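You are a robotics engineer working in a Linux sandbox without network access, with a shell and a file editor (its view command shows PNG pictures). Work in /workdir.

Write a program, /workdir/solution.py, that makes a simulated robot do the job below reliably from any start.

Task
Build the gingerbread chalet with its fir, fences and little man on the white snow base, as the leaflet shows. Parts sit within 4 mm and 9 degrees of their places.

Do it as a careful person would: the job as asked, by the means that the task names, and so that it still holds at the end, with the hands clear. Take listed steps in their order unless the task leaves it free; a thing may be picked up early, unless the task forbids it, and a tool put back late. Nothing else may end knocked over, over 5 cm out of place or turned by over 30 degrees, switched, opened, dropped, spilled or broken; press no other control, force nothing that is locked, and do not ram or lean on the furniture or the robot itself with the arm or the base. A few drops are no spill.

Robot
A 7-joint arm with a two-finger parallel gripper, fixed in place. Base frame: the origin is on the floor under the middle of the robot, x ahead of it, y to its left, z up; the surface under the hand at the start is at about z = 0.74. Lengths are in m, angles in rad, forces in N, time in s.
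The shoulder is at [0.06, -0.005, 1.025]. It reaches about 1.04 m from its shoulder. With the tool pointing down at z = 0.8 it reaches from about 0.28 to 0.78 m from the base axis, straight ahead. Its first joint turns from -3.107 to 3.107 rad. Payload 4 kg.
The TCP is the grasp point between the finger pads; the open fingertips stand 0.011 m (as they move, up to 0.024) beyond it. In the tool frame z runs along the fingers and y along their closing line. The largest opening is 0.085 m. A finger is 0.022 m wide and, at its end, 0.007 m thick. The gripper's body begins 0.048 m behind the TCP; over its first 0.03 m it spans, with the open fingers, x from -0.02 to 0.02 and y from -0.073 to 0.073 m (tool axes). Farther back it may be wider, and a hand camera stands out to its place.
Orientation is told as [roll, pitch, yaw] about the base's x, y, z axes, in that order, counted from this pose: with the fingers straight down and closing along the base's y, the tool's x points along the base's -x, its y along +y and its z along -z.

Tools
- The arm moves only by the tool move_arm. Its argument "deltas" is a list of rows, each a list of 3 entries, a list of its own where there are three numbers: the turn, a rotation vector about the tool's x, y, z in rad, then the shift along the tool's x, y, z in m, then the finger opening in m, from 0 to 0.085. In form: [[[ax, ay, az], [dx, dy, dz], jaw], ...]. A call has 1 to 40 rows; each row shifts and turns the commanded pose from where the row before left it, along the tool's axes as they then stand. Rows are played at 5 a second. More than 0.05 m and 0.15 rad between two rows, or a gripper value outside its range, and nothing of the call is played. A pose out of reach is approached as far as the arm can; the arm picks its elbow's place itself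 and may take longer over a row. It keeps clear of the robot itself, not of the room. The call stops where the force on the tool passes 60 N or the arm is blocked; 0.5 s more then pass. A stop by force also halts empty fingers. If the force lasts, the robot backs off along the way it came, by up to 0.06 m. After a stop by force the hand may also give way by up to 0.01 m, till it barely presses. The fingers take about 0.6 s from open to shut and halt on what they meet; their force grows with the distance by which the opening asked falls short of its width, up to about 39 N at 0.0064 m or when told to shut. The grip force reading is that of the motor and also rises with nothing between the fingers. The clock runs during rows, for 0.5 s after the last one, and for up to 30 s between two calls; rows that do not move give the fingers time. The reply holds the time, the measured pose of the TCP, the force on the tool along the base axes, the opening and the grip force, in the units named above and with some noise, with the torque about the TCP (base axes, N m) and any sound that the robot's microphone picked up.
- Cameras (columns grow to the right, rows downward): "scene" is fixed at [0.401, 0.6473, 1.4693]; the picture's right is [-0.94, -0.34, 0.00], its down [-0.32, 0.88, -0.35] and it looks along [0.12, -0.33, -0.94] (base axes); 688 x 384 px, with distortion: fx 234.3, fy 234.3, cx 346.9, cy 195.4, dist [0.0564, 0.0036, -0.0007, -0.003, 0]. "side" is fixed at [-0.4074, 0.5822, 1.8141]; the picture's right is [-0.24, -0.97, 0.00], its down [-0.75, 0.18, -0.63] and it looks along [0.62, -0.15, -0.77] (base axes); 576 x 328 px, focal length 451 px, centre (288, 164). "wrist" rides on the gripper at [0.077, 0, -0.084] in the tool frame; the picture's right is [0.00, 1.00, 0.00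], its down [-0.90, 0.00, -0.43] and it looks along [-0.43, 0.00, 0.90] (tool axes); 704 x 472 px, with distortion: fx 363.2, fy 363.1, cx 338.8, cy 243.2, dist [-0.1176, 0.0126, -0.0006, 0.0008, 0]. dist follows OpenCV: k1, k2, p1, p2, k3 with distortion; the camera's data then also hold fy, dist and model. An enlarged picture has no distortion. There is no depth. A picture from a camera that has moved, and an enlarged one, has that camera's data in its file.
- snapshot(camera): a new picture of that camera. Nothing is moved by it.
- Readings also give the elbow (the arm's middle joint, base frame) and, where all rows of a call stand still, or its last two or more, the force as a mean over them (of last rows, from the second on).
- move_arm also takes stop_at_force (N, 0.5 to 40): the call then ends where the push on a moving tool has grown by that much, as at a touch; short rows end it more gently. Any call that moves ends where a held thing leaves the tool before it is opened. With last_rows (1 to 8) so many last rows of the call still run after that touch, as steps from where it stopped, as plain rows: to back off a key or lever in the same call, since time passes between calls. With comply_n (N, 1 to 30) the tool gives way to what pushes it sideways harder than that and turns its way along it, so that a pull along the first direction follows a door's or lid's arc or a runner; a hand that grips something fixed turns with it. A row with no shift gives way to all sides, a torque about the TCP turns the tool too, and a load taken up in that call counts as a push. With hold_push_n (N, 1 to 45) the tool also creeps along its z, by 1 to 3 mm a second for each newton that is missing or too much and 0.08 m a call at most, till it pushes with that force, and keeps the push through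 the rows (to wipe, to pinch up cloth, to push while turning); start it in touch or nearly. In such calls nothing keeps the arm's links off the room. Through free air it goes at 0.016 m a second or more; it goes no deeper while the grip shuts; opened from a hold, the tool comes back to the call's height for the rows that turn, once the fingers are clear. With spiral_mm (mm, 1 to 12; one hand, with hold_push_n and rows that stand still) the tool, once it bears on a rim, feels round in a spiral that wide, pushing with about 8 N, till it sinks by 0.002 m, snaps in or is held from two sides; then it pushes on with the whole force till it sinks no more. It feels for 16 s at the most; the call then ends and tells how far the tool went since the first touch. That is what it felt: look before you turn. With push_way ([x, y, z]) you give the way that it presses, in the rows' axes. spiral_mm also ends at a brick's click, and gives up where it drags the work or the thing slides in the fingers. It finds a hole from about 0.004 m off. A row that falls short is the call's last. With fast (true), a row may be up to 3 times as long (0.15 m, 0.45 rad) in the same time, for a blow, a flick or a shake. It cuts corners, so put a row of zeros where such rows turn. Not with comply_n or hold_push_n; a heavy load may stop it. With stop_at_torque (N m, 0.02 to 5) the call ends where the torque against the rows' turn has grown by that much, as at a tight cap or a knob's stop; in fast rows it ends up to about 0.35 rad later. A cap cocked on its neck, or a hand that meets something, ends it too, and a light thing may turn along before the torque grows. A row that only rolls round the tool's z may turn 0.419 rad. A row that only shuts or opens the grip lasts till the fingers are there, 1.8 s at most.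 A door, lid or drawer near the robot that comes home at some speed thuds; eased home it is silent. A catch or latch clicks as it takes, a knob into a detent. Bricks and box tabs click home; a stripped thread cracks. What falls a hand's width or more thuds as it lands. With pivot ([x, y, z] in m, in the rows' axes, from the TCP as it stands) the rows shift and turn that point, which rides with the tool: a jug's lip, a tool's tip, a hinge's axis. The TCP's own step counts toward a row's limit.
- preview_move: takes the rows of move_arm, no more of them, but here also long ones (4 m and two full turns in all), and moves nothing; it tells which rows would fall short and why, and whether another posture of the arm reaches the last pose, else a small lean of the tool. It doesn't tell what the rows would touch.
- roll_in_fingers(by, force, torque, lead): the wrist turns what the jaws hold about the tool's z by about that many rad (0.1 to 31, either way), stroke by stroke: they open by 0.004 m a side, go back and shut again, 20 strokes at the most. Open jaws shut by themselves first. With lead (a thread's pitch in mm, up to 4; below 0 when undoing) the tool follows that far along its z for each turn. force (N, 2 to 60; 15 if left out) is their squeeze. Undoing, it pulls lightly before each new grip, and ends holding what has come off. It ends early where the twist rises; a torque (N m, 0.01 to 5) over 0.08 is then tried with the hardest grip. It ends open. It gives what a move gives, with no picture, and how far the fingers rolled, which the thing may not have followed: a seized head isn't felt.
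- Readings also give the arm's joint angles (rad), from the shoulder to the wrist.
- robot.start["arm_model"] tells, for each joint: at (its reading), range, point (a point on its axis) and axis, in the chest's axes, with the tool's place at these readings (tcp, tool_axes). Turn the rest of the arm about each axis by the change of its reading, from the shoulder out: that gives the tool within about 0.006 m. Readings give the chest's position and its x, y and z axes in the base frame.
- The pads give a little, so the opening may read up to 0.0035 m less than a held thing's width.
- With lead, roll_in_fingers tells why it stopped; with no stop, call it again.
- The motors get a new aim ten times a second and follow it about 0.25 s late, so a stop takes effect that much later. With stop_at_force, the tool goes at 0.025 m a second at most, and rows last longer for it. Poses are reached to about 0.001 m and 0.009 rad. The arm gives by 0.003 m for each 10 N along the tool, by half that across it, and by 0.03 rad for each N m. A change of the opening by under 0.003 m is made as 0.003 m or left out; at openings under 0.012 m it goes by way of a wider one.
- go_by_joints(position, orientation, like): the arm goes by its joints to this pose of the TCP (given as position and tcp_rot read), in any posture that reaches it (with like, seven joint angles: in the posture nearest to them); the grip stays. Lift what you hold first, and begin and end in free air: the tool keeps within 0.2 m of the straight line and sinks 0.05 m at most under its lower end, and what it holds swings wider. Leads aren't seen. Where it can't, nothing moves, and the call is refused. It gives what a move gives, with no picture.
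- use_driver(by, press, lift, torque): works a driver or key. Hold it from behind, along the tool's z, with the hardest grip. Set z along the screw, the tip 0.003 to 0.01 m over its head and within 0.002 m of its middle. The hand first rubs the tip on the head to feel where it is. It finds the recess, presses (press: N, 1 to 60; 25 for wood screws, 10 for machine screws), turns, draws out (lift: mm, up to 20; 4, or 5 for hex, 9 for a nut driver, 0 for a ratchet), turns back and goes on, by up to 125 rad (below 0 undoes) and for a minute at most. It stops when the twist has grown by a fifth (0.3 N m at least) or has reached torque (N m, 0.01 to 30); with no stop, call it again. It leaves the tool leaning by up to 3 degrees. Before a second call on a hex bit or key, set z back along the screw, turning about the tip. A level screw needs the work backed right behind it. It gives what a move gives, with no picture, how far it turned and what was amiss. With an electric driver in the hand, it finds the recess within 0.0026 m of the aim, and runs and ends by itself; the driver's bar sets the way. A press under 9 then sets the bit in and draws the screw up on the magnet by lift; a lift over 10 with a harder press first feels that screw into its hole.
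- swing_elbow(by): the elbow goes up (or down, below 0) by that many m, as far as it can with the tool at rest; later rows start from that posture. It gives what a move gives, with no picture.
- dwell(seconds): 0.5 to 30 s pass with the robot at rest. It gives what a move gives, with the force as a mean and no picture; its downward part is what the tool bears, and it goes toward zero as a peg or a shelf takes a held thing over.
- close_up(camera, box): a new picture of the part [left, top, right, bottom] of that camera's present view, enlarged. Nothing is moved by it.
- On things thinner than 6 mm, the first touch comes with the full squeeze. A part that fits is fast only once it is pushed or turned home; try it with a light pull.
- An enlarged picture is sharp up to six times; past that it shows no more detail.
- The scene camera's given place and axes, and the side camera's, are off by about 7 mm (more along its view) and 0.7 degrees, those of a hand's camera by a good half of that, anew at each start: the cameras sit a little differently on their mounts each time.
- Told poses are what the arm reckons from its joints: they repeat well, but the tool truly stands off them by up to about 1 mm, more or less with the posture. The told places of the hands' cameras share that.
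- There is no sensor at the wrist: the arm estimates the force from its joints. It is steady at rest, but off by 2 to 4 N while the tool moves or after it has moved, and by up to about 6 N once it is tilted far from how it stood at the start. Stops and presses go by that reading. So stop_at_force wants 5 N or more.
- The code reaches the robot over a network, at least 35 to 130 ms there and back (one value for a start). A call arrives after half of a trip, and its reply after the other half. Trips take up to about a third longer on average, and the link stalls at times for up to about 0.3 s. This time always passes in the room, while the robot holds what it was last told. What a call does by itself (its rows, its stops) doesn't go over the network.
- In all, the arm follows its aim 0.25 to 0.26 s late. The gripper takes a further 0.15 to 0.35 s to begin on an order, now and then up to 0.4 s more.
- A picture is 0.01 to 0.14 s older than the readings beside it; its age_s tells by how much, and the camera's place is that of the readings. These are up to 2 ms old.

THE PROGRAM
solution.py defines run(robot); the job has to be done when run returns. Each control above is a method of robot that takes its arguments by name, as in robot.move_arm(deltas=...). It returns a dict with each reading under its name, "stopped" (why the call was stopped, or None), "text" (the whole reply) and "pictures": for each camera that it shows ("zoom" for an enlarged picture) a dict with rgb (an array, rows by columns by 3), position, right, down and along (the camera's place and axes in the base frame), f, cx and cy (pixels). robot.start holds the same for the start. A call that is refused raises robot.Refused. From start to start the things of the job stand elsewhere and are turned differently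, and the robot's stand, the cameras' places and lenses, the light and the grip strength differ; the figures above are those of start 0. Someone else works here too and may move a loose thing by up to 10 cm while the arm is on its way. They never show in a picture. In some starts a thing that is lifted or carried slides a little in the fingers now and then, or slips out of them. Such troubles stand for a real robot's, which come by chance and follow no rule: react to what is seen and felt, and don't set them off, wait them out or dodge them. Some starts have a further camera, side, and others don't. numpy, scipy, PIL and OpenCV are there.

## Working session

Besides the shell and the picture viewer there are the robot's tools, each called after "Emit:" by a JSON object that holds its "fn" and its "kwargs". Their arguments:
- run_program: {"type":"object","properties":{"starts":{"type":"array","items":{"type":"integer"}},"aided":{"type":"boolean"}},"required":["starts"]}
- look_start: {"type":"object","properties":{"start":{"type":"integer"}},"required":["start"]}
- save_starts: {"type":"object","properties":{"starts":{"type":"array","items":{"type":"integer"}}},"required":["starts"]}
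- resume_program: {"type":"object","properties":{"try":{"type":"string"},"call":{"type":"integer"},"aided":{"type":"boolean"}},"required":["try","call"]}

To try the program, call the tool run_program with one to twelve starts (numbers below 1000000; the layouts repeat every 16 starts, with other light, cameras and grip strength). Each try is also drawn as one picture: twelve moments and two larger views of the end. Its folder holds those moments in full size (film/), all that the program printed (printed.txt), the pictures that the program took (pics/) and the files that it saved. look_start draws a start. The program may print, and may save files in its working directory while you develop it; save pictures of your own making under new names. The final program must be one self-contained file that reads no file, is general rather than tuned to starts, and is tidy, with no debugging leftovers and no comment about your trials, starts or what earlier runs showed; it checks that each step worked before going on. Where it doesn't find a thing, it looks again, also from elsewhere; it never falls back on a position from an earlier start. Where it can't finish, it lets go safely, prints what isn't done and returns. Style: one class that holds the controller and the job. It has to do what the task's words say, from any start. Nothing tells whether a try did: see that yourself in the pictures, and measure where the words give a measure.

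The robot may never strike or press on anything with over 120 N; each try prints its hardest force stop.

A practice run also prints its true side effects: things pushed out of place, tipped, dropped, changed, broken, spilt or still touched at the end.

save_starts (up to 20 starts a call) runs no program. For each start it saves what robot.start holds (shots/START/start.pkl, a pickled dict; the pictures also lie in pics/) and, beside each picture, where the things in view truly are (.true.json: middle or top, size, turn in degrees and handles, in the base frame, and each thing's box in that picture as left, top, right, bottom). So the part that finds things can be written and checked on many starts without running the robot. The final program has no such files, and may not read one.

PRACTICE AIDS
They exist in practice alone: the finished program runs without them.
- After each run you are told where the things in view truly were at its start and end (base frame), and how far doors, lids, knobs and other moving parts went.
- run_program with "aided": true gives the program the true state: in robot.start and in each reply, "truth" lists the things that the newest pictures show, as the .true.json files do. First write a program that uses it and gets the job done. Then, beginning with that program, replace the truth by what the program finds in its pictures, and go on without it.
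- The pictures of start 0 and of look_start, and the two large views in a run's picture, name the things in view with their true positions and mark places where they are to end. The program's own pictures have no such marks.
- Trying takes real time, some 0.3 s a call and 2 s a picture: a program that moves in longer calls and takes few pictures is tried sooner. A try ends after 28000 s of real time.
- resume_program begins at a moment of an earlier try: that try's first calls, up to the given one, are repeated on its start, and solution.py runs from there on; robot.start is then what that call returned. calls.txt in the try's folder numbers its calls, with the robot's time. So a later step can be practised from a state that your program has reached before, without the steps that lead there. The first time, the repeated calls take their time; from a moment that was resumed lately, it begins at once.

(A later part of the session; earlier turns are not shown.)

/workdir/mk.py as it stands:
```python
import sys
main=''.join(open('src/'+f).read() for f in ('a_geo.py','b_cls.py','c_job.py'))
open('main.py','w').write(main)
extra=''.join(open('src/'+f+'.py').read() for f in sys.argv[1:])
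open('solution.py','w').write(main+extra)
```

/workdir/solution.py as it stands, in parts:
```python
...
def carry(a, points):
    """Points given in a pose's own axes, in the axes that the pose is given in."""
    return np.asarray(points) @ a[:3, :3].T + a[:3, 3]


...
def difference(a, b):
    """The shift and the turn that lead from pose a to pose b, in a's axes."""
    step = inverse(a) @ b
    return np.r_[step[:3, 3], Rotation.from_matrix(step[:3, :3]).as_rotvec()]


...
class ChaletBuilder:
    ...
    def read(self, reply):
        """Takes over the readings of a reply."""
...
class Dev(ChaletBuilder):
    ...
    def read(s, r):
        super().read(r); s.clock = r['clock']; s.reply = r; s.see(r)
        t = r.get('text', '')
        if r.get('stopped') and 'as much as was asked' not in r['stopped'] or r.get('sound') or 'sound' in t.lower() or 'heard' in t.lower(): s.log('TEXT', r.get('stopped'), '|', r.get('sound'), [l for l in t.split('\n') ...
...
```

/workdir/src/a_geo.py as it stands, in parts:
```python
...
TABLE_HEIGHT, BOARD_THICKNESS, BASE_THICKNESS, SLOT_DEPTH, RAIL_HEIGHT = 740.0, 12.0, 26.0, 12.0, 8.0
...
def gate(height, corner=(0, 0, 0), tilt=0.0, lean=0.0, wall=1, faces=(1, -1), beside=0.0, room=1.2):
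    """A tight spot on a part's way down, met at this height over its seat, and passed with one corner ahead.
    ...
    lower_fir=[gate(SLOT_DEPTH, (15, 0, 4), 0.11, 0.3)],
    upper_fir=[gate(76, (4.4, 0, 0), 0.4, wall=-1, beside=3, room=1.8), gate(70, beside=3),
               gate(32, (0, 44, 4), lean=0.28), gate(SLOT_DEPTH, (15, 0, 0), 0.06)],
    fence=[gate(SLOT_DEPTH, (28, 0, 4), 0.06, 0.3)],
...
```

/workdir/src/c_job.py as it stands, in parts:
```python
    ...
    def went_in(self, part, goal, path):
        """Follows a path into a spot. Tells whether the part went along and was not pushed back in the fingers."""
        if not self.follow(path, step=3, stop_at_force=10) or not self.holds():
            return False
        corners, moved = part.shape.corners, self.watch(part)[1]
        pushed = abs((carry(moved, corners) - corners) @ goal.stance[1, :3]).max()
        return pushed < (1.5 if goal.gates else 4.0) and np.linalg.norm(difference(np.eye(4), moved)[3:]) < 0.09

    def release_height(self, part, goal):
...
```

```bash
cd /workdir && cat src/dev.py && ls runs | tail -5 && ls runs/033* | head -30
```

```text
import pickle, time, traceback
STOP_AFTER = None; START = 0
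def f1(v, n=1): return '[' + ' '.join(f'{x:.{n}f}' for x in np.ravel(v)) + ']'
def d6(a, b):
    d = difference(a, b); return f1(d[:3], 2) + f1(d[3:] * 1000, 0)
def overlay(c, body, view):
    im = np.ascontiguousarray(view.rgb[:, :, ::-1]); e = c.edges(body, view, 1.2)
    if e:
        ok = (e.strength[:, abs(np.arange(-60, 61) * e.pitch[0, 0]) < max(.3, e.blur[0, 0])].max(1) > .25)
        for (u, v), g in zip(project(view, e.points), ok):
            cv2.circle(im, (int(u * 16), int(v * 16)), 24, (0, 255, 0) if g else (255, 0, 255), -1, cv2.LINE_AA, 4)
    return im
class Resumed:
    def __init__(s, robot):
        first = pickle.load(open(f'/workdir/shots/{START}/start.pkl', 'rb'))
        s.robot = robot; s.start = {**first, **robot.start, 'pictures': first['pictures']}
        s.wrist = robot.snapshot(camera='wrist'); s.start['pictures'] = {**first['pictures'], **s.wrist['pictures']}
    def __getattr__(s, n): return getattr(s.robot, n)
NAMES = dict(gable='gable', wall='wall', door='door', roof='roof', candy='candy', lower_fir='split top', upper_fir='split foot', fence='fence', man='man')
class Spy:
    def __init__(s, robot): s.robot = robot
    def close_up(s, **k): s.last = s.robot.close_up(**k); return s.last
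    def __getattr__(s, n): return getattr(s.robot, n)
class Dev(ChaletBuilder):
    def __init__(s, robot):
        s.f = open('log.txt', 'w'); s.nfit = s.nlook = 0; s.clock = 0; s.truth = {}; s.ncall = -1; s.t0 = time.time()
        if 'arm_model' not in robot.start or 'wrist' not in robot.start.get('pictures', {}):
            robot = Resumed(robot)
        s.told(robot.start) if robot.start.get('truth') and not setattr(s, 'held', None) else None
        super().__init__(Spy(robot))
    def log(s, *a): print(f'{s.clock:5.0f}', *a, file=s.f, flush=True)
    def read(s, r):
        super().read(r); s.clock = r['clock']; s.reply = r; s.see(r)
        t = r.get('text', '')
        if r.get('stopped') and 'as much as was asked' not in r['stopped'] or r.get('sound') or 'sound' in t.lower() or 'heard' in t.lower(): s.log('TEXT', r.get('stopped'), '|', r.get('sound'), [l for l in t.split('\n') if 'sound' in l.lower() or 'heard' in l.lower()])
    def see(s, r): s.ncall += 1
    def told(s, r):
        things = r.get('truth') or []
        if isinstance(things, dict): things = things.get('things', [])
        for t in things:
            at = 1000 * np.array(t.get('centre') or t.get('middle')); seen = s.truth.setdefault(t['name'], [])
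            if s.held and NAMES[s.held.kind] in t['name']:
                mid = carry(s.tool @ inverse(s.held.grip), s.held.shape.middle)
                if np.linalg.norm(at - mid) < 25:
                    s.log('   TRUE held off', f1((at - mid) @ (s.tool @ inverse(s.held.grip))[:3, :3]), 'in tool', f1(carry(inverse(s.tool), at)), t['yaw'], t['tilt']); continue
            if not any(np.linalg.norm(at - p) < 2.5 for p in seen):
                if s.nlook > 0: s.log('   TRUE new', t['name'], f1(at, 0), t.get('yaw'), t.get('tilt'))
                seen.append(at)
    def view_of(s, picture, where=None):
        v = ChaletBuilder.view_of(picture, where); v.rgb = np.asarray(picture['rgb']); return v
    def look(s, points=None):
        v = super().look(points); s.ncall += 1; s.nlook += 1; v.n = s.nlook; s.told(s.robot.last)
        cv2.imwrite(f'L{v.n:03d}.png', v.rgb[:, :, ::-1]); return v
    def follow(s, path, jaw=None, step=35.0, rest=0, **o):
        ok = super().follow(path, jaw, step, rest, **o)
        if not ok or VERBOSE:
            s.log(f' mv c{s.ncall}', ok, f1(s.tool[:3, 3]), 'err', (f1(s.tool[:3, 3] - path[-1][:3, 3]) + f1(1000 * difference(path[-1], s.tool)[3:], 0)) if path else '', 'F', f1(s.force), f'gap {s.gap:.1f}', s.reply.get('finger_force'), o)
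        return ok
    def state(s):
        return dict(board=s.board and s.board.pose, base=s.base and s.base.pose, parts=[(p.pose, p.place, p.lost, p.grip) for p in s.parts], rails=[r.pose for r in s.rails], mount=s.mount, **({'trim': s.held.trim.copy()} if s.held else {}), balance=s.balance, held=([k for k, p in enumerate(s.parts) if p is s.held] + [None])[0])
    def restore(s, path):
        st = pickle.load(open(path, 'rb'))['state']; s.mount = st['mount']; s.balance = st.get('balance', s.balance)
        s.board = solid(BOARD, st['board'], 'board'); s.base = solid(BASE, st['base'], 'snow'); s.lay_out()
        for p, (a, b, c, d) in zip(s.parts, st['parts']): p.pose, p.place, p.lost, p.grip = a, b, c, d
    def fit(s, body, views, spread, reach, pivot=(0, 0, 0)):
        name = 'base' if body is s.base else 'board' if body is s.board else body.kind
        who = name if name in ('base', 'board') else [k for k, p in enumerate(s.parts) if p is body][0]
        s.nfit += 1; before = body.pose
        pickle.dump(dict(state=s.state(), who=who, spread=spread, reach=reach, pivot=pivot, views=[dict(n=v.n, pose=v.pose, focal=v.focal, centre=v.centre, tool=v.tool, gap=s.gap) for v in views]), open(f'F{s.nfit:03d}.pk', 'wb'))
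        r = super().fit(body, views, spread, reach, pivot)
        n = sum(len(e.points) for e in (s.edges(body, v, 1.2) for v in views) if e)
        s.log(f'fit{s.nfit} L{[v.n for v in views]} {name}{"*" if body is s.held else ""} {r:.2f}/{n}', d6(before, body.pose))
        if views: cv2.imwrite(f'F{s.nfit:03d}.jpg', overlay(s, body, views[0]))
        return r
    def filled(s, body, views):
        r = super().filled(body, views); s.log(f'  filled {r:.2f}'); return r
    def calibrate(s):
        m = s.mount; super().calibrate(); s.log('mount', d6(m, s.mount), 'base', f1(s.base.pose[:3, 3]), 'balance', f1(s.balance, 2))
    def settle(s, target, within):
        n = s.ncall; r = super().settle(target, within); s.log(' settle', s.ncall - n, f1(s.tool[:3, 3] - target[:3, 3]), f1(1000 * difference(target, s.tool)[3:], 0), 'F', f1(s.force)); return r
    def grasp(s, part, width):
        s.gr = []; r = super().grasp(part, width); s.log(' grasp', r, *s.gr); return r
    def set_jaw(s, jaw):
        super().set_jaw(jaw); s.gr = getattr(s, 'gr', []) + [f'{s.gap:.1f}/{s.squeeze:.1f}'] * int(s.squeeze > .3)
    def thread(s, part, goal, tight):
        s.log(f' THREAD c{s.ncall}', tight.height); r = super().thread(part, goal, tight); s.log(' THREAD ->', r); return r
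    def watch(s, part, points=None):
        r = super().watch(part, points); s.log(f' watch', d6(np.eye(4), r[1]), 'F', f1(s.force), f'{s.gap:.1f}/{s.squeeze:.1f}'); return r
    def went_in(s, part, goal, path):
        r = super().went_in(part, goal, path)
        now = inverse(goal.seat) @ s.tool @ inverse(part.grip) @ inverse(goal.stance)
        s.log(' went_in', r, d6(np.eye(4), now)); return r
    def find_at(s, part, where, sure=False):
        r = super().find_at(part, where, sure); s.log(f'FIND c{s.ncall}', part.kind, r, f'{s.apart(part, where):.2f}', d6(where, part.pose)); return r
    def pick(s, part, plan, sure):
        g = plan.grip; s.log(f'PICK c{s.ncall}', part.kind, f1(g[:3, 3], 0), f1(g[:3, 2], 2), f1(g[:3, 0], 2), f'cost {plan.cost:.2f}', plan.goal.place is not None, f'real {time.time() - s.t0:.0f}')
        r = super().pick(part, plan, sure); s.log('PICK ->', r); return r
    def put(s, part, goal):
        s.log(f'PUT c{s.ncall}', part.kind, goal.place is not None); r = super().put(part, goal); s.log('PUT ->', r)
        if STOP_AFTER == part.kind: raise KeyboardInterrupt
        return r
    def bring(s, part, place):
        r = super().bring(part, place); s.log(f'BRING c{s.ncall}', part.kind, r); return r
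VERBOSE = False
def run(robot):
    c = Dev(robot)
    try: c.build()
    except KeyboardInterrupt: pass
    except Exception: c.log(traceback.format_exc()); print(traceback.format_exc()[-600:])
    c.log('END', f'real {time.time() - c.t0:.0f}')
033_start31
033_start32
033_start33
033_start34
033_start35
runs/033_start24:
F001.jpg
F001.pk
F002.jpg
F002.pk
F003.jpg
F003.pk
F004.jpg
F004.pk
F005.jpg
F005.pk
F006.jpg
F006.pk
F007.jpg
F007.pk
F008.jpg
F008.pk
F009.jpg
F009.pk
F010.jpg
F010.pk
F011.jpg
F011.pk
F012.jpg
F012.pk
F013.jpg
F013.pk
F014.jpg
F014.pk
F015.jpg
```

```bash
cd /workdir && for s in 33 28; do echo "=== $s"; awk '/PICK c.*upper_fir/{f=1} f{print} /BRING c.*upper_fir/{if(f)exit}' runs/033_start$s/log.txt | grep -v "^ *[0-9]* fit.*base" | cut -c1-170 | head -48; done; df -h /workdir | tail -1
```

```text
=== 33
  779 PICK c507 upper_fir [-25 70 0] [0.34 -0.94 0.00] [-0.94 -0.34 0.00] cost 0.97 True real 1359
  793 fit191 L[94] upper_fir 0.88/100 [-0.43 0.04 0.20][-4 1 -0]
  793   filled 1.00
  796  settle 0 [0.7 -0.3 -0.3] [-3 0 4] F [-1.1 0.5 0.7]
  804  grasp True 7.9/5.5 7.9/5.4 7.9/4.6 7.9/4.9
  806 PICK -> True
  806 PUT c523 upper_fir True
  817 fit192 L[95] upper_fir* 0.88/56 [0.00 0.00 -0.02][-2 1 -0]
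  817 fit193 L[95] upper_fir* 0.77/56 [-0.27 -0.08 0.00][-0 0 -2]
  817  watch [-0.27 -0.08 -0.02][-2 1 -2] F [-0.3 0.0 -0.8] 7.9/5.4
  820 fit195 L[96] upper_fir* 0.96/54 [0.00 -0.00 0.04][-0 -0 -0]
  820 fit196 L[96] upper_fir* 0.85/54 [-0.16 -0.18 0.00][-0 -0 -3]
  820  watch [-0.16 -0.18 0.04][-0 -0 -3] F [-1.6 -0.4 0.2] 7.9/4.7
  821 fit198 L[97] upper_fir* 0.94/46 [-0.00 -0.00 0.06][-1 0 0]
  821 fit199 L[97] upper_fir* 0.88/46 [0.01 0.10 0.00][-0 0 0]
  821  watch [0.01 0.10 0.06][-1 0 0] F [-2.8 0.0 -1.8] 7.9/4.3
  821  THREAD c531 76
  825  settle 1 [-0.4 -0.1 0.2] [0 2 0] F [-0.8 1.2 -1.7]
  831 fit201 L[98] upper_fir* 0.96/49 [0.00 0.00 -0.10][3 -1 -0]
  831 fit202 L[98] upper_fir* 0.93/49 [0.01 -0.09 -0.00][0 -0 0]
  831  watch [0.01 -0.09 -0.11][3 -1 0] F [-0.8 -0.2 -1.3] 7.9/4.4
  831  went_in True [0.20 72.72 2.95][1 1 5]
  831  THREAD -> True
  831  THREAD c535 70
  832  settle 0 [-0.1 -0.0 -0.2] [-2 -5 -1] F [-0.9 -0.2 -1.3]
  834 fit203 L[99] upper_fir* 1.00/47 [-0.00 -0.00 -0.02][0 -0 -0]
  834 fit204 L[99] upper_fir* 0.83/47 [-0.05 0.02 0.00][-0 0 -1]
  834  watch [-0.05 0.02 -0.02][0 -0 -1] F [-1.0 1.2 -1.0] 7.9/5.2
  834  went_in True [0.52 66.44 3.01][1 1 4]
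  834  THREAD -> True
  834  THREAD c538 32
  838 TEXT None | None ['heard: crash']
  841  settle 4 [-0.3 0.3 0.2] [0 2 -2] F [1.2 -1.1 -0.6]
  847  went_in False [0.56 28.49 -0.50][4 0 2]
  850  THREAD -> False
  853 PUT -> False
  870 fit205 L[100] upper_fir 0.01/166 [0.05 0.06 -0.05][-1 -0 -1]
  870   filled 0.03
  870 FIND c568 upper_fir False 0.00 [0.00 0.00 0.00][0 0 0]
  876 fit206 L[101] upper_fir 0.15/122 [2.08 -0.59 2.55][-26 7 29]
  876   filled 0.59
  876 FIND c573 upper_fir False 0.00 [0.00 0.00 0.00][0 0 0]
  913 fit207 L[104, 105] upper_fir 0.31/208 [1.28 -0.47 4.15][-95 60 -30]
  913   filled 0.85
  913 fit208 L[104, 105] upper_fir 0.23/168 [1.66 -4.18 -1.12][-29 -4 12]
  913   filled 0.67
  913 fit209 L[104, 105] upper_fir 0.24/164 [-0.06 -0.54 0.59][-19 -56 14]
  913   filled 0.79
=== 28
  930 PICK c602 upper_fir [0 106 0] [0.00 -1.00 0.00] [1.00 0.00 -0.00] cost 0.17 True real 1544
  940 fit207 L[101] upper_fir 0.87/91 [0.55 0.04 -0.31][-1 1 0]
  940   filled 1.00
  944  settle 0 [-0.2 -0.5 -0.7] [-3 0 -2] F [0.2 0.8 1.5]
  948  grasp True 8.1/4.5 8.1/4.6 8.1/4.1 8.1/4.2
  949 PICK -> True
  949 PUT c614 upper_fir True
  954 fit208 L[102] upper_fir* 0.95/72 [-0.00 0.00 -0.41][4 1 -0]
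  954 fit209 L[102] upper_fir* 1.00/71 [0.03 0.17 -0.00][0 0 4]
  954  watch [0.03 0.17 -0.41][4 1 4] F [0.6 0.0 0.1] 8.1/4.6
  957 fit211 L[103] upper_fir* 1.00/57 [-0.00 -0.00 0.01][-0 0 0]
  957 fit212 L[103] upper_fir* 0.63/57 [0.04 0.03 0.00][-0 0 1]
  957 fit213 L[103] upper_fir* 0.66/56 [0.04 -0.06 0.00][-0 0 1]
  957  watch [0.04 0.03 0.01][-0 0 1] F [-0.6 0.6 0.5] 8.1/3.7
  959 fit215 L[104] upper_fir* 0.81/53 [0.00 0.00 -0.00][0 -0 0]
  959 fit216 L[104] upper_fir* 0.82/53 [0.12 -0.01 -0.00][0 -0 1]
  959  watch [0.12 -0.01 -0.00][0 -0 1] F [0.0 0.7 1.1] 8.1/4.3
  959  THREAD c622 76
  963  settle 1 [-0.1 -0.4 -0.2] [6 2 0] F [0.5 0.7 0.1]
  969 fit218 L[105] upper_fir* 0.79/59 [0.00 -0.00 0.04][-1 -0 0]
  969 fit219 L[105] upper_fir* 0.85/60 [0.03 -0.04 0.00][-0 0 0]
  969  watch [0.03 -0.04 0.04][-1 -0 0] F [-0.5 0.5 0.3] 8.1/4.5
  969  went_in True [-0.07 71.27 2.84][-2 -2 -5]
  969  THREAD -> True
  969  THREAD c626 70
  973  settle 4 [-0.4 -0.1 -0.2] [-0 -5 2] F [-0.2 0.2 0.2]
  975 fit220 L[106] upper_fir* 0.87/59 [-0.00 0.00 -0.04][1 0 0]
  975 fit221 L[106] upper_fir* 0.97/59 [0.01 -0.03 -0.00][0 0 0]
  975  watch [0.01 -0.03 -0.04][1 0 0] F [0.0 0.5 0.5] 8.1/4.8
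  975  went_in True [-0.88 66.25 3.61][0 -2 -4]
  975  THREAD -> True
  975  THREAD c633 32
  981  settle 4 [-0.1 -0.1 1.2] [-1 -1 1] F [-0.1 0.6 9.0]
  985 fit222 L[107] upper_fir* 0.74/51 [-0.00 0.00 0.39][-3 -1 0]
  985 fit223 L[107] upper_fir* 0.76/50 [3.58 6.74 0.00][-0 -0 43]
  985 fit224 L[107] upper_fir* 0.93/48 [4.01 7.33 0.00][-0 -0 49]
  985  watch [3.58 6.74 0.38][-3 -1 43] F [-0.2 0.4 0.9] 8.1/4.4
  985  went_in False [4.18 31.39 0.32][-5 -3 46]
  986 fit225 L[108] upper_fir* 1.00/49 [0.00 -0.00 -0.05][0 0 -0]
  986 fit226 L[108] upper_fir* 0.92/49 [-0.12 0.04 -0.00][0 0 -1]
  986  watch [-0.12 0.04 -0.05][0 0 -1] F [-0.2 0.0 0.7] 8.1/4.8
  989  mv c643 False [558.4 338.8 895.1] err [0.1 -0.1 -4.3][-4 -0 0] F [0.1 0.9 -0.5] gap 8.1 4.4 {'stop_at_force': 12}
  990 fit228 L[109] upper_fir* 0.97/51 [-0.00 0.00 0.12][-1 -1 0]
  990 fit229 L[109] upper_fir* 0.94/51 [0.74 -0.06 0.00][-0 -0 9]
  990  watch [0.74 -0.06 0.12][-1 -0 9] F [-0.5 0.8 -0.5] 8.1/4.1
  993  settle 0 [-0.5 -0.1 0.1] [2 -1 1] F [-0.4 1.7 0.5]
  997 fit231 L[110] upper_fir* 1.00/47 [-0.00 0.00 -0.31][3 1 0]
  997 fit232 L[110] upper_fir* 0.95/47 [0.24 0.01 -0.00][0 0 3]
/dev/vda        252G  7.7G   74G  10% /
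```

```bash
cd /workdir && for s in 28 31; do echo "=== $s"; awk '/PICK c.*gable/{f=1} f{print} /PICK c.*wall/{if(f)exit}' runs/033_start$s/log.txt | grep -E "PICK|PUT|THREAD|went_in|watch|mv c|FIND|grasp|TEXT" | cut -c1-150 | head -75; done
```

```text
=== 28
   73 PICK c48 gable [0 87 0] [0.00 -1.00 0.00] [-1.00 0.00 0.00] cost 0.01 True real 86
   87  grasp True 9.5/3.2 9.5/3.6 9.5/3.4 9.5/3.8
   89 PICK -> True
   89 PUT c60 gable True
   97  watch [0.02 -0.14 0.03][-0 2 4] F [-0.6 0.6 -1.1] 9.5/3.6
  102  watch [-0.10 -0.01 -0.00][0 -1 -1] F [-1.4 -0.4 -0.7] 9.5/3.6
  103  watch [0.36 -0.04 0.01][0 -0 4] F [-1.4 -0.7 -0.8] 9.5/3.8
  103  THREAD c68 12.0
  113  watch [0.57 -0.34 -0.05][1 -0 9] F [-0.2 0.8 -1.1] 9.5/2.9
  113  went_in True [0.27 7.78 0.11][4 2 10]
  113  THREAD -> True
  114  watch [0.18 -0.01 0.17][-3 1 2] F [-0.6 1.6 -0.5] 9.5/3.5
  114  went_in True [-0.08 0.28 -0.20][-1 3 -1]
  114 PUT -> True
  122 FIND c81 gable True 0.05 [-0.32 -0.08 -0.09][-0 5 -3]
  122 PICK c81 gable [0 87 0] [0.00 -1.00 0.00] [-1.00 0.00 0.00] cost 0.01 True real 171
  168  grasp True 10.1/1.9 10.1/0.8 10.1/1.2 9.5/5.2 9.5/5.6 9.5/5.7 9.5/4.7
  170 PICK -> True
  170 PUT c123 gable True
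  177  watch [0.12 -0.10 0.08][-0 -1 4] F [0.7 0.7 -0.8] 9.5/4.7
  182  watch [-0.31 -0.05 0.13][-1 -1 -4] F [0.8 -0.8 -0.6] 9.5/4.9
  184  watch [-0.46 0.04 0.09][-1 -0 -6] F [1.6 -0.5 0.1] 9.5/5.0
  184  THREAD c131 12.0
  194  watch [1.23 0.39 -0.11][1 -1 16] F [-0.1 1.1 -0.3] 9.5/5.1
  194  went_in True [0.73 9.33 -0.82][4 0 17]
  194  THREAD -> True
  196  watch [1.70 1.83 0.06][-1 0 25] F [-0.2 0.5 -0.6] 9.5/4.6
  196  went_in False [1.79 3.26 -0.28][-2 2 24]
  198 PUT -> False
  198 PUT c139 gable True
  201  watch [-1.20 -0.49 0.03][0 1 -16] F [0.6 1.7 -1.1] 9.5/5.3
  206  watch [-0.69 -0.31 -0.00][-0 -0 -9] F [-0.7 0.4 -1.0] 9.5/5.0
  208  watch [-0.29 0.33 0.06][-1 0 -3] F [-0.2 0.8 -0.2] 9.5/4.7
  208  THREAD c147 12.0
  218  watch [1.48 -0.47 -0.20][3 -1 20] F [1.0 0.9 -0.1] 9.5/5.7
  218  went_in True [1.33 8.30 -0.28][5 3 21]
  218  THREAD -> True
  220  watch [3.02 2.34 -0.13][3 -0 45] F [-0.6 0.5 2.4] 9.5/4.9
  220  went_in False [3.26 4.06 -0.08][5 5 51]
  222 PUT -> False
  222 PUT c155 gable False
  229  watch [-2.12 -4.43 -0.10][0 1 -38] F [0.1 0.9 -0.8] 9.5/4.8
  235  watch [-0.09 0.11 0.06][-1 -1 -1] F [-0.8 0.4 -0.5] 9.5/5.3
  236  watch [-0.02 -0.07 -0.08][1 0 -1] F [-0.9 0.1 -0.8] 9.5/4.9
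  236  THREAD c163 8.0
  246  watch [-0.06 -0.25 -0.16][3 -1 -0] F [-0.8 0.1 -0.8] 9.5/4.7
  246  went_in True [0.57 5.09 0.16][1 -3 3]
  246  THREAD -> True
  248  watch [0.04 0.14 0.09][-1 0 1] F [-0.6 0.1 0.2] 9.5/5.2
  248  went_in True [0.26 1.13 -0.09][1 -3 4]
  248 PUT -> True
  258 FIND c179 gable True 0.39 [-0.78 -0.74 -1.05][0 2 2]
  258 PICK c179 gable [0 87 0] [0.00 -1.00 0.00] [-1.00 0.00 0.00] cost 0.01 True real 464
  306  grasp True 9.5/2.5 9.5/2.9 9.5/2.6 9.5/2.6 10.1/2.2 10.1/1.2 10.1/0.8 10.1/1.0 9.5/5.4 9.5/5.3 9.5/5.0 9.5/4.8
  307 PICK -> True
  307 PUT c222 gable True
  315  watch [-0.50 0.18 0.18][-3 2 3] F [-1.1 0.2 -0.9] 9.5/5.0
  320  watch [-0.58 0.08 0.07][-1 -1 -7] F [-1.0 0.0 -0.2] 9.5/4.9
  322  watch [0.15 -0.00 0.06][-0 -1 1] F [-0.5 -0.4 -0.6] 9.5/5.3
  322  THREAD c230 12.0
  330  watch [0.18 0.02 -0.39][6 -2 4] F [-1.2 1.0 0.8] 9.5/5.2
  330  went_in True [0.25 8.82 -0.86][7 -0 8]
  330  THREAD -> True
  332  watch [0.18 0.11 0.14][-2 0 2] F [-0.2 0.5 -0.5] 9.5/5.1
  332  went_in True [0.24 0.94 -0.75][-2 0 4]
  332 PUT -> True
  345 FIND c242 gable True 0.50 [2.32 0.68 -1.15][3 8 14]
  345 PICK c242 wall [0 53 0] [0.00 -1.00 0.00] [-1.00 0.00 0.00] cost 0.01 True real 632
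=== 31
   68 PICK c48 gable [0 87 0] [0.00 -1.00 0.00] [-1.00 0.00 0.00] cost 0.04 True real 81
   83  grasp True 9.6/2.9 9.6/4.0 9.6/3.4 9.6/3.2
   84 PICK -> True
   84 PUT c60 gable True
   88  watch [0.41 -0.25 0.27][-1 2 1] F [0.2 -0.3 -0.8] 9.6/2.7
   93  watch [-0.14 0.06 -0.01][0 -1 -2] F [1.1 0.4 -0.4] 9.6/3.5
   95  watch [0.24 -0.02 -0.13][1 0 3] F [0.2 0.3 -0.9] 9.6/2.9
   95  THREAD c68 12.0
  104  watch [0.36 -0.09 0.25][-4 1 5] F [-0.4 -0.1 -1.1] 9.6/3.6
  104  went_in True [0.21 8.11 0.07][-4 0 5]
  104  THREAD -> True
  106  watch [0.08 0.13 0.41][-7 1 1] F [0.4 -0.3 -1.4] 9.6/3.2
  106  went_in True [-0.26 0.13 -0.03][-2 1 3]
  106 PUT -> True
  114 FIND c81 gable True 0.12 [-0.35 -0.30 -0.15][4 -6 -0]
  114 PICK c81 gable [2 87 0] [-0.34 -0.94 0.00] [0.94 -0.34 0.00] cost 0.44 True real 166
  133  grasp True 10.0/0.7 9.6/4.5 9.6/4.8 9.6/4.3 9.6/4.5
  135 PICK -> True
  135 PUT c95 gable True
  139  watch [0.40 -0.07 0.06][-0 -0 2] F [0.0 0.2 -1.1] 9.6/5.0
  144  watch [0.45 -0.25 -0.02][-1 -0 7] F [0.9 0.1 -0.8] 9.6/4.7
  146  watch [0.03 -0.01 0.00][-0 -0 0] F [-1.2 0.2 -2.4] 9.6/4.7
  146  THREAD c103 12.0
  158  watch [-0.47 -0.81 0.14][-2 1 -7] F [0.5 -0.4 -1.4] 9.6/4.7
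  158  went_in True [-0.12 7.65 -0.41][-3 -0 -5]
  158  THREAD -> True
  159  watch [-8.95 2.34 0.27][-4 -0 -131] F [2.0 -2.9 3.4] 9.6/5.4
  159  went_in False [-6.98 5.17 -0.18][-4 -2 -130]
  161 PUT -> False
  161 PUT c113 gable True
  165  watch [-0.64 0.23 -0.08][1 0 -10] F [-0.7 -0.8 -0.6] 9.6/3.7
  170  watch [0.16 0.08 -0.04][1 0 2] F [-1.3 -0.8 -0.5] 9.6/4.8
  172  watch [-0.00 0.04 0.05][-0 -0 0] F [0.3 0.9 -0.8] 9.6/4.8
  172  THREAD c121 12.0
  180  watch [-1.73 -0.42 0.21][-3 1 -26] F [-0.5 -0.5 -1.4] 9.6/4.7
  180  went_in False [-1.20 7.31 -0.20][1 1 -22]
  182  watch [0.08 0.05 -0.03][1 -0 1] F [0.2 0.2 -1.1] 9.6/4.6
  190  watch [-0.77 -0.01 -0.24][3 -0 -12] F [0.3 0.0 -1.3] 9.6/4.4
  190  went_in True [-1.52 8.26 -0.29][8 1 -11]
  190  THREAD -> True
  192  watch [0.16 -0.00 0.35][-5 1 2] F [-0.1 0.5 -1.6] 9.6/5.1
  192  went_in True [-0.40 -0.14 -0.14][-5 0 3]
  192 PUT -> True
  200 FIND c138 gable True 0.25 [0.09 -0.87 -0.44][-0 -1 1]
  200 PICK c138 wall [0 53 0] [0.00 -1.00 0.00] [-1.00 0.00 0.00] cost 0.01 True real 355
```

```bash
cd /workdir && python3 - <<'E'
p='src/a_geo.py'; s=open(p).read()
old="""    upper_fir=[gate(76, (4.4, 0, 0), 0.4, wall=-1, beside=3, room=1.8), gate(70, beside=3),
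               gate(32, (0, 44, 4), lean=0.28), gate(SLOT_DEPTH, (15, 0, 0), 0.06)],"""
new="""    upper_fir=[gate(76, (4.4, 0, 0), 0.4, wall=-1, beside=3, room=1.8), gate(70, beside=3), gate(43, beside=3),
               gate(32, (0, 44, 4), lean=0.28), gate(SLOT_DEPTH, (15, 0, 0), 0.06)],"""
assert old in s
open(p,'w').write(s.replace(old,new))
E
python3 mk.py dev && python3 -c "import ast;ast.parse(open('solution.py').read())"; for s in 35 32; do echo "=== $s"; awk '/PICK c.*upper_fir/{f=1} f{print} /BRING c.*upper_fir/{if(f)exit}' runs/033_start$s/log.txt | grep -E "PICK|PUT|THREAD c|went_in|watch|mv c|FIND|grasp|TEXT" | cut -c1-130 | head -48; done
```

```text
=== 35
  769 PICK c498 upper_fir [-8 105 0] [0.34 -0.94 0.00] [-0.94 -0.34 0.00] cost 0.58 True real 1318
  792  grasp True 8.0/3.5 8.0/3.2 8.0/3.7 8.0/3.9
  793 PICK -> True
  793 PUT c511 upper_fir True
  802  watch [-0.45 -0.01 0.24][-0 0 -3] F [-0.6 -0.5 -0.1] 8.0/3.7
  805  watch [-0.17 0.01 0.01][-0 0 -2] F [-0.1 -1.2 0.9] 8.0/3.0
  807  watch [0.21 -0.03 0.00][-0 0 2] F [-0.9 -1.6 0.6] 8.0/3.1
  807  THREAD c519 76
  817  watch [-4.24 0.57 0.41][-4 1 -48] F [-1.2 -0.9 2.6] 8.0/3.6
  817  went_in False [-3.43 74.43 3.55][-8 3 -44]
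  818  watch [-1.43 0.06 -0.01][0 -0 -16] F [-1.7 -0.5 -0.2] 8.0/3.6
  832  watch [17.89 2.97 0.26][-2 1 208] F [-0.9 -0.6 3.4] 8.0/3.7
  832  went_in False [17.75 77.62 3.60][-3 -1 215]
  833  watch [0.25 0.01 0.10][-1 0 3] F [-0.7 -0.6 -0.1] 8.0/3.4
  843  watch [3.33 0.38 0.28][-2 1 38] F [-0.5 -0.6 2.7] 8.0/3.7
  843  went_in False [3.48 73.86 4.11][-9 0 45]
  844  watch [0.10 -0.01 0.03][-0 0 1] F [-0.5 -0.4 -1.4] 8.0/4.1
  854  watch [3.12 0.23 -0.37][3 -1 36] F [-0.3 -1.2 3.5] 8.0/4.0
  854  went_in True [2.37 73.62 4.88][-3 -1 46]
  854  THREAD c544 70
  859  watch [5.75 4.06 0.30][-2 1 65] F [-0.2 -0.4 5.2] 8.0/4.2
  859  went_in False [7.11 71.61 3.60][-4 -1 76]
  860  watch [1.08 0.20 0.14][-1 0 13] F [-0.8 -0.1 -0.7] 8.0/4.1
  866  watch [1.39 -0.06 -0.02][-0 -0 17] F [-0.8 -1.0 0.7] 8.0/4.0
  866  went_in True [2.07 66.82 3.33][-2 -2 26]
  866  THREAD c558 32
  873  watch [-0.56 -0.05 -0.18][1 -0 -7] F [-0.6 -0.7 0.1] 8.0/4.4
  873  went_in True [0.59 28.99 -0.01][-1 4 1]
  873  THREAD c561 12.0
  881  watch [-0.52 0.18 -0.78][5 -2 -6] F [-1.2 -0.4 0.6] 8.0/3.6
  881  went_in True [0.32 8.68 -0.91][6 -0 -1]
  882  watch [-0.47 0.59 0.59][-4 2 -6] F [-1.4 -0.3 0.9] 8.0/3.6
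  882  went_in True [-0.34 3.28 -0.18][-5 1 -3]
  882 PUT -> True
  892 FIND c577 upper_fir True 0.34 [-0.11 0.33 -1.65][7 -3 -7]
=== 32
  782 PICK c504 upper_fir [0 106 0] [0.00 -1.00 0.00] [1.00 0.00 -0.00] cost 0.11 True real 1352
  797  grasp True 8.2/4.3 8.2/5.1 8.2/5.2 8.2/5.7
  799 PICK -> True
  799 PUT c517 upper_fir True
  805  watch [-0.19 0.27 0.04][1 -0 4] F [0.7 -0.9 0.5] 8.2/4.8
  808  watch [0.45 0.07 -0.01][-0 -0 5] F [1.0 0.5 1.6] 8.2/4.8
  810  watch [0.04 0.02 -0.00][-0 -0 0] F [1.6 -0.7 0.7] 8.2/4.7
  810  THREAD c525 76
  822  watch [0.23 0.07 -0.06][1 0 2] F [-0.2 0.2 1.6] 8.2/4.4
  822  went_in True [0.11 72.11 2.74][1 -2 6]
  822  THREAD c531 70
  828  watch [-0.13 -0.07 0.01][-0 0 -1] F [-0.1 0.2 1.3] 8.2/4.2
  828  went_in True [-0.08 66.34 3.25][1 -2 5]
  828  THREAD c538 32
  835  watch [0.61 0.05 -0.04][0 0 7] F [1.2 -2.4 0.0] 8.2/5.3
  835  went_in True [0.18 28.69 0.40][1 -1 8]
  835  THREAD c541 12.0
  840  watch [1.04 1.42 -0.25][2 1 12] F [0.9 -0.4 1.6] 8.2/4.5
  840  went_in False [1.25 9.91 0.54][-2 -0 12]
  841  watch [-0.10 -0.04 -0.11][0 0 -1] F [0.3 -0.8 1.5] 8.2/4.5
  846  watch [0.79 0.12 -0.03][1 0 9] F [0.7 -0.3 1.4] 8.2/5.0
  846  went_in True [1.59 8.41 0.23][0 -1 9]
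  848  watch [-0.16 -1.48 0.18][-1 -0 -2] F [0.7 -0.2 3.2] 8.2/5.2
  848  went_in False [0.08 0.04 0.05][1 -1 -2]
  852 PUT -> False
  852 PUT c552 upper_fir True
  855  watch [0.74 0.02 -0.03][0 0 8] F [0.2 -0.8 0.4] 8.2/4.1
  858  watch [0.15 0.04 0.00][-0 -0 2] F [0.2 -1.7 1.2] 8.2/4.9
  860  watch [-0.05 -0.02 0.00][0 -0 -1] F [0.8 -1.5 1.3] 8.2/5.2
  860  THREAD c560 76
  870  watch [0.15 -0.03 0.00][-0 0 2] F [0.2 -0.2 1.8] 8.2/4.7
  870  went_in True [0.14 71.90 3.37][1 -2 8]
  870  THREAD c564 70
  873  watch [0.00 0.01 -0.01][0 0 -0] F [0.7 -1.6 2.7] 8.2/5.1
  873  went_in True [-0.66 66.11 2.73][3 -1 -1]
  873  THREAD c567 32
  880  watch [0.56 0.07 -0.48][4 2 7] F [-0.6 -1.8 0.8] 8.2/5.0
  880  went_in True [-0.02 28.88 -0.26][9 1 8]
  880  THREAD c570 12.0
  886  watch [0.35 -0.04 0.77][-5 -2 4] F [1.7 -0.1 2.3] 8.2/4.6
  886  went_in True [0.42 8.24 0.25][-2 -1 5]
  887  watch [0.08 0.05 -0.01][0 -0 1] F [1.7 -0.7 2.7] 8.2/4.5
  887  went_in True [0.79 0.69 0.25][-1 -1 6]
  887 PUT -> True
  898 FIND c583 upper_fir True 0.27 [0.03 0.43 1.67][-15 2 5]
```

```bash
cd /workdir && python3 - <<'E'
p='src/c_job.py'; s=open(p).read()
old="""        pushed = abs((carry(moved, corners) - corners) @ goal.stance[1, :3]).max()
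        return pushed < (1.5 if goal.gates else 4.0) and np.linalg.norm(difference(np.eye(4), moved)[3:]) < 0.09
"""
new="""        pushed = (carry(moved, corners) - corners) @ goal.stance[1, :3]
        turned = np.linalg.norm(difference(np.eye(4), moved)[3:])
        return pushed.max() < (1.5 if goal.gates else 4.0) and pushed.min() > -4 and turned < 0.09
"""
assert old in s
open(p,'w').write(s.replace(old,new))
E
python3 mk.py dev && cp solution.py sol_034.py && cp -r src src_bak10
```

```text
(no output)
```

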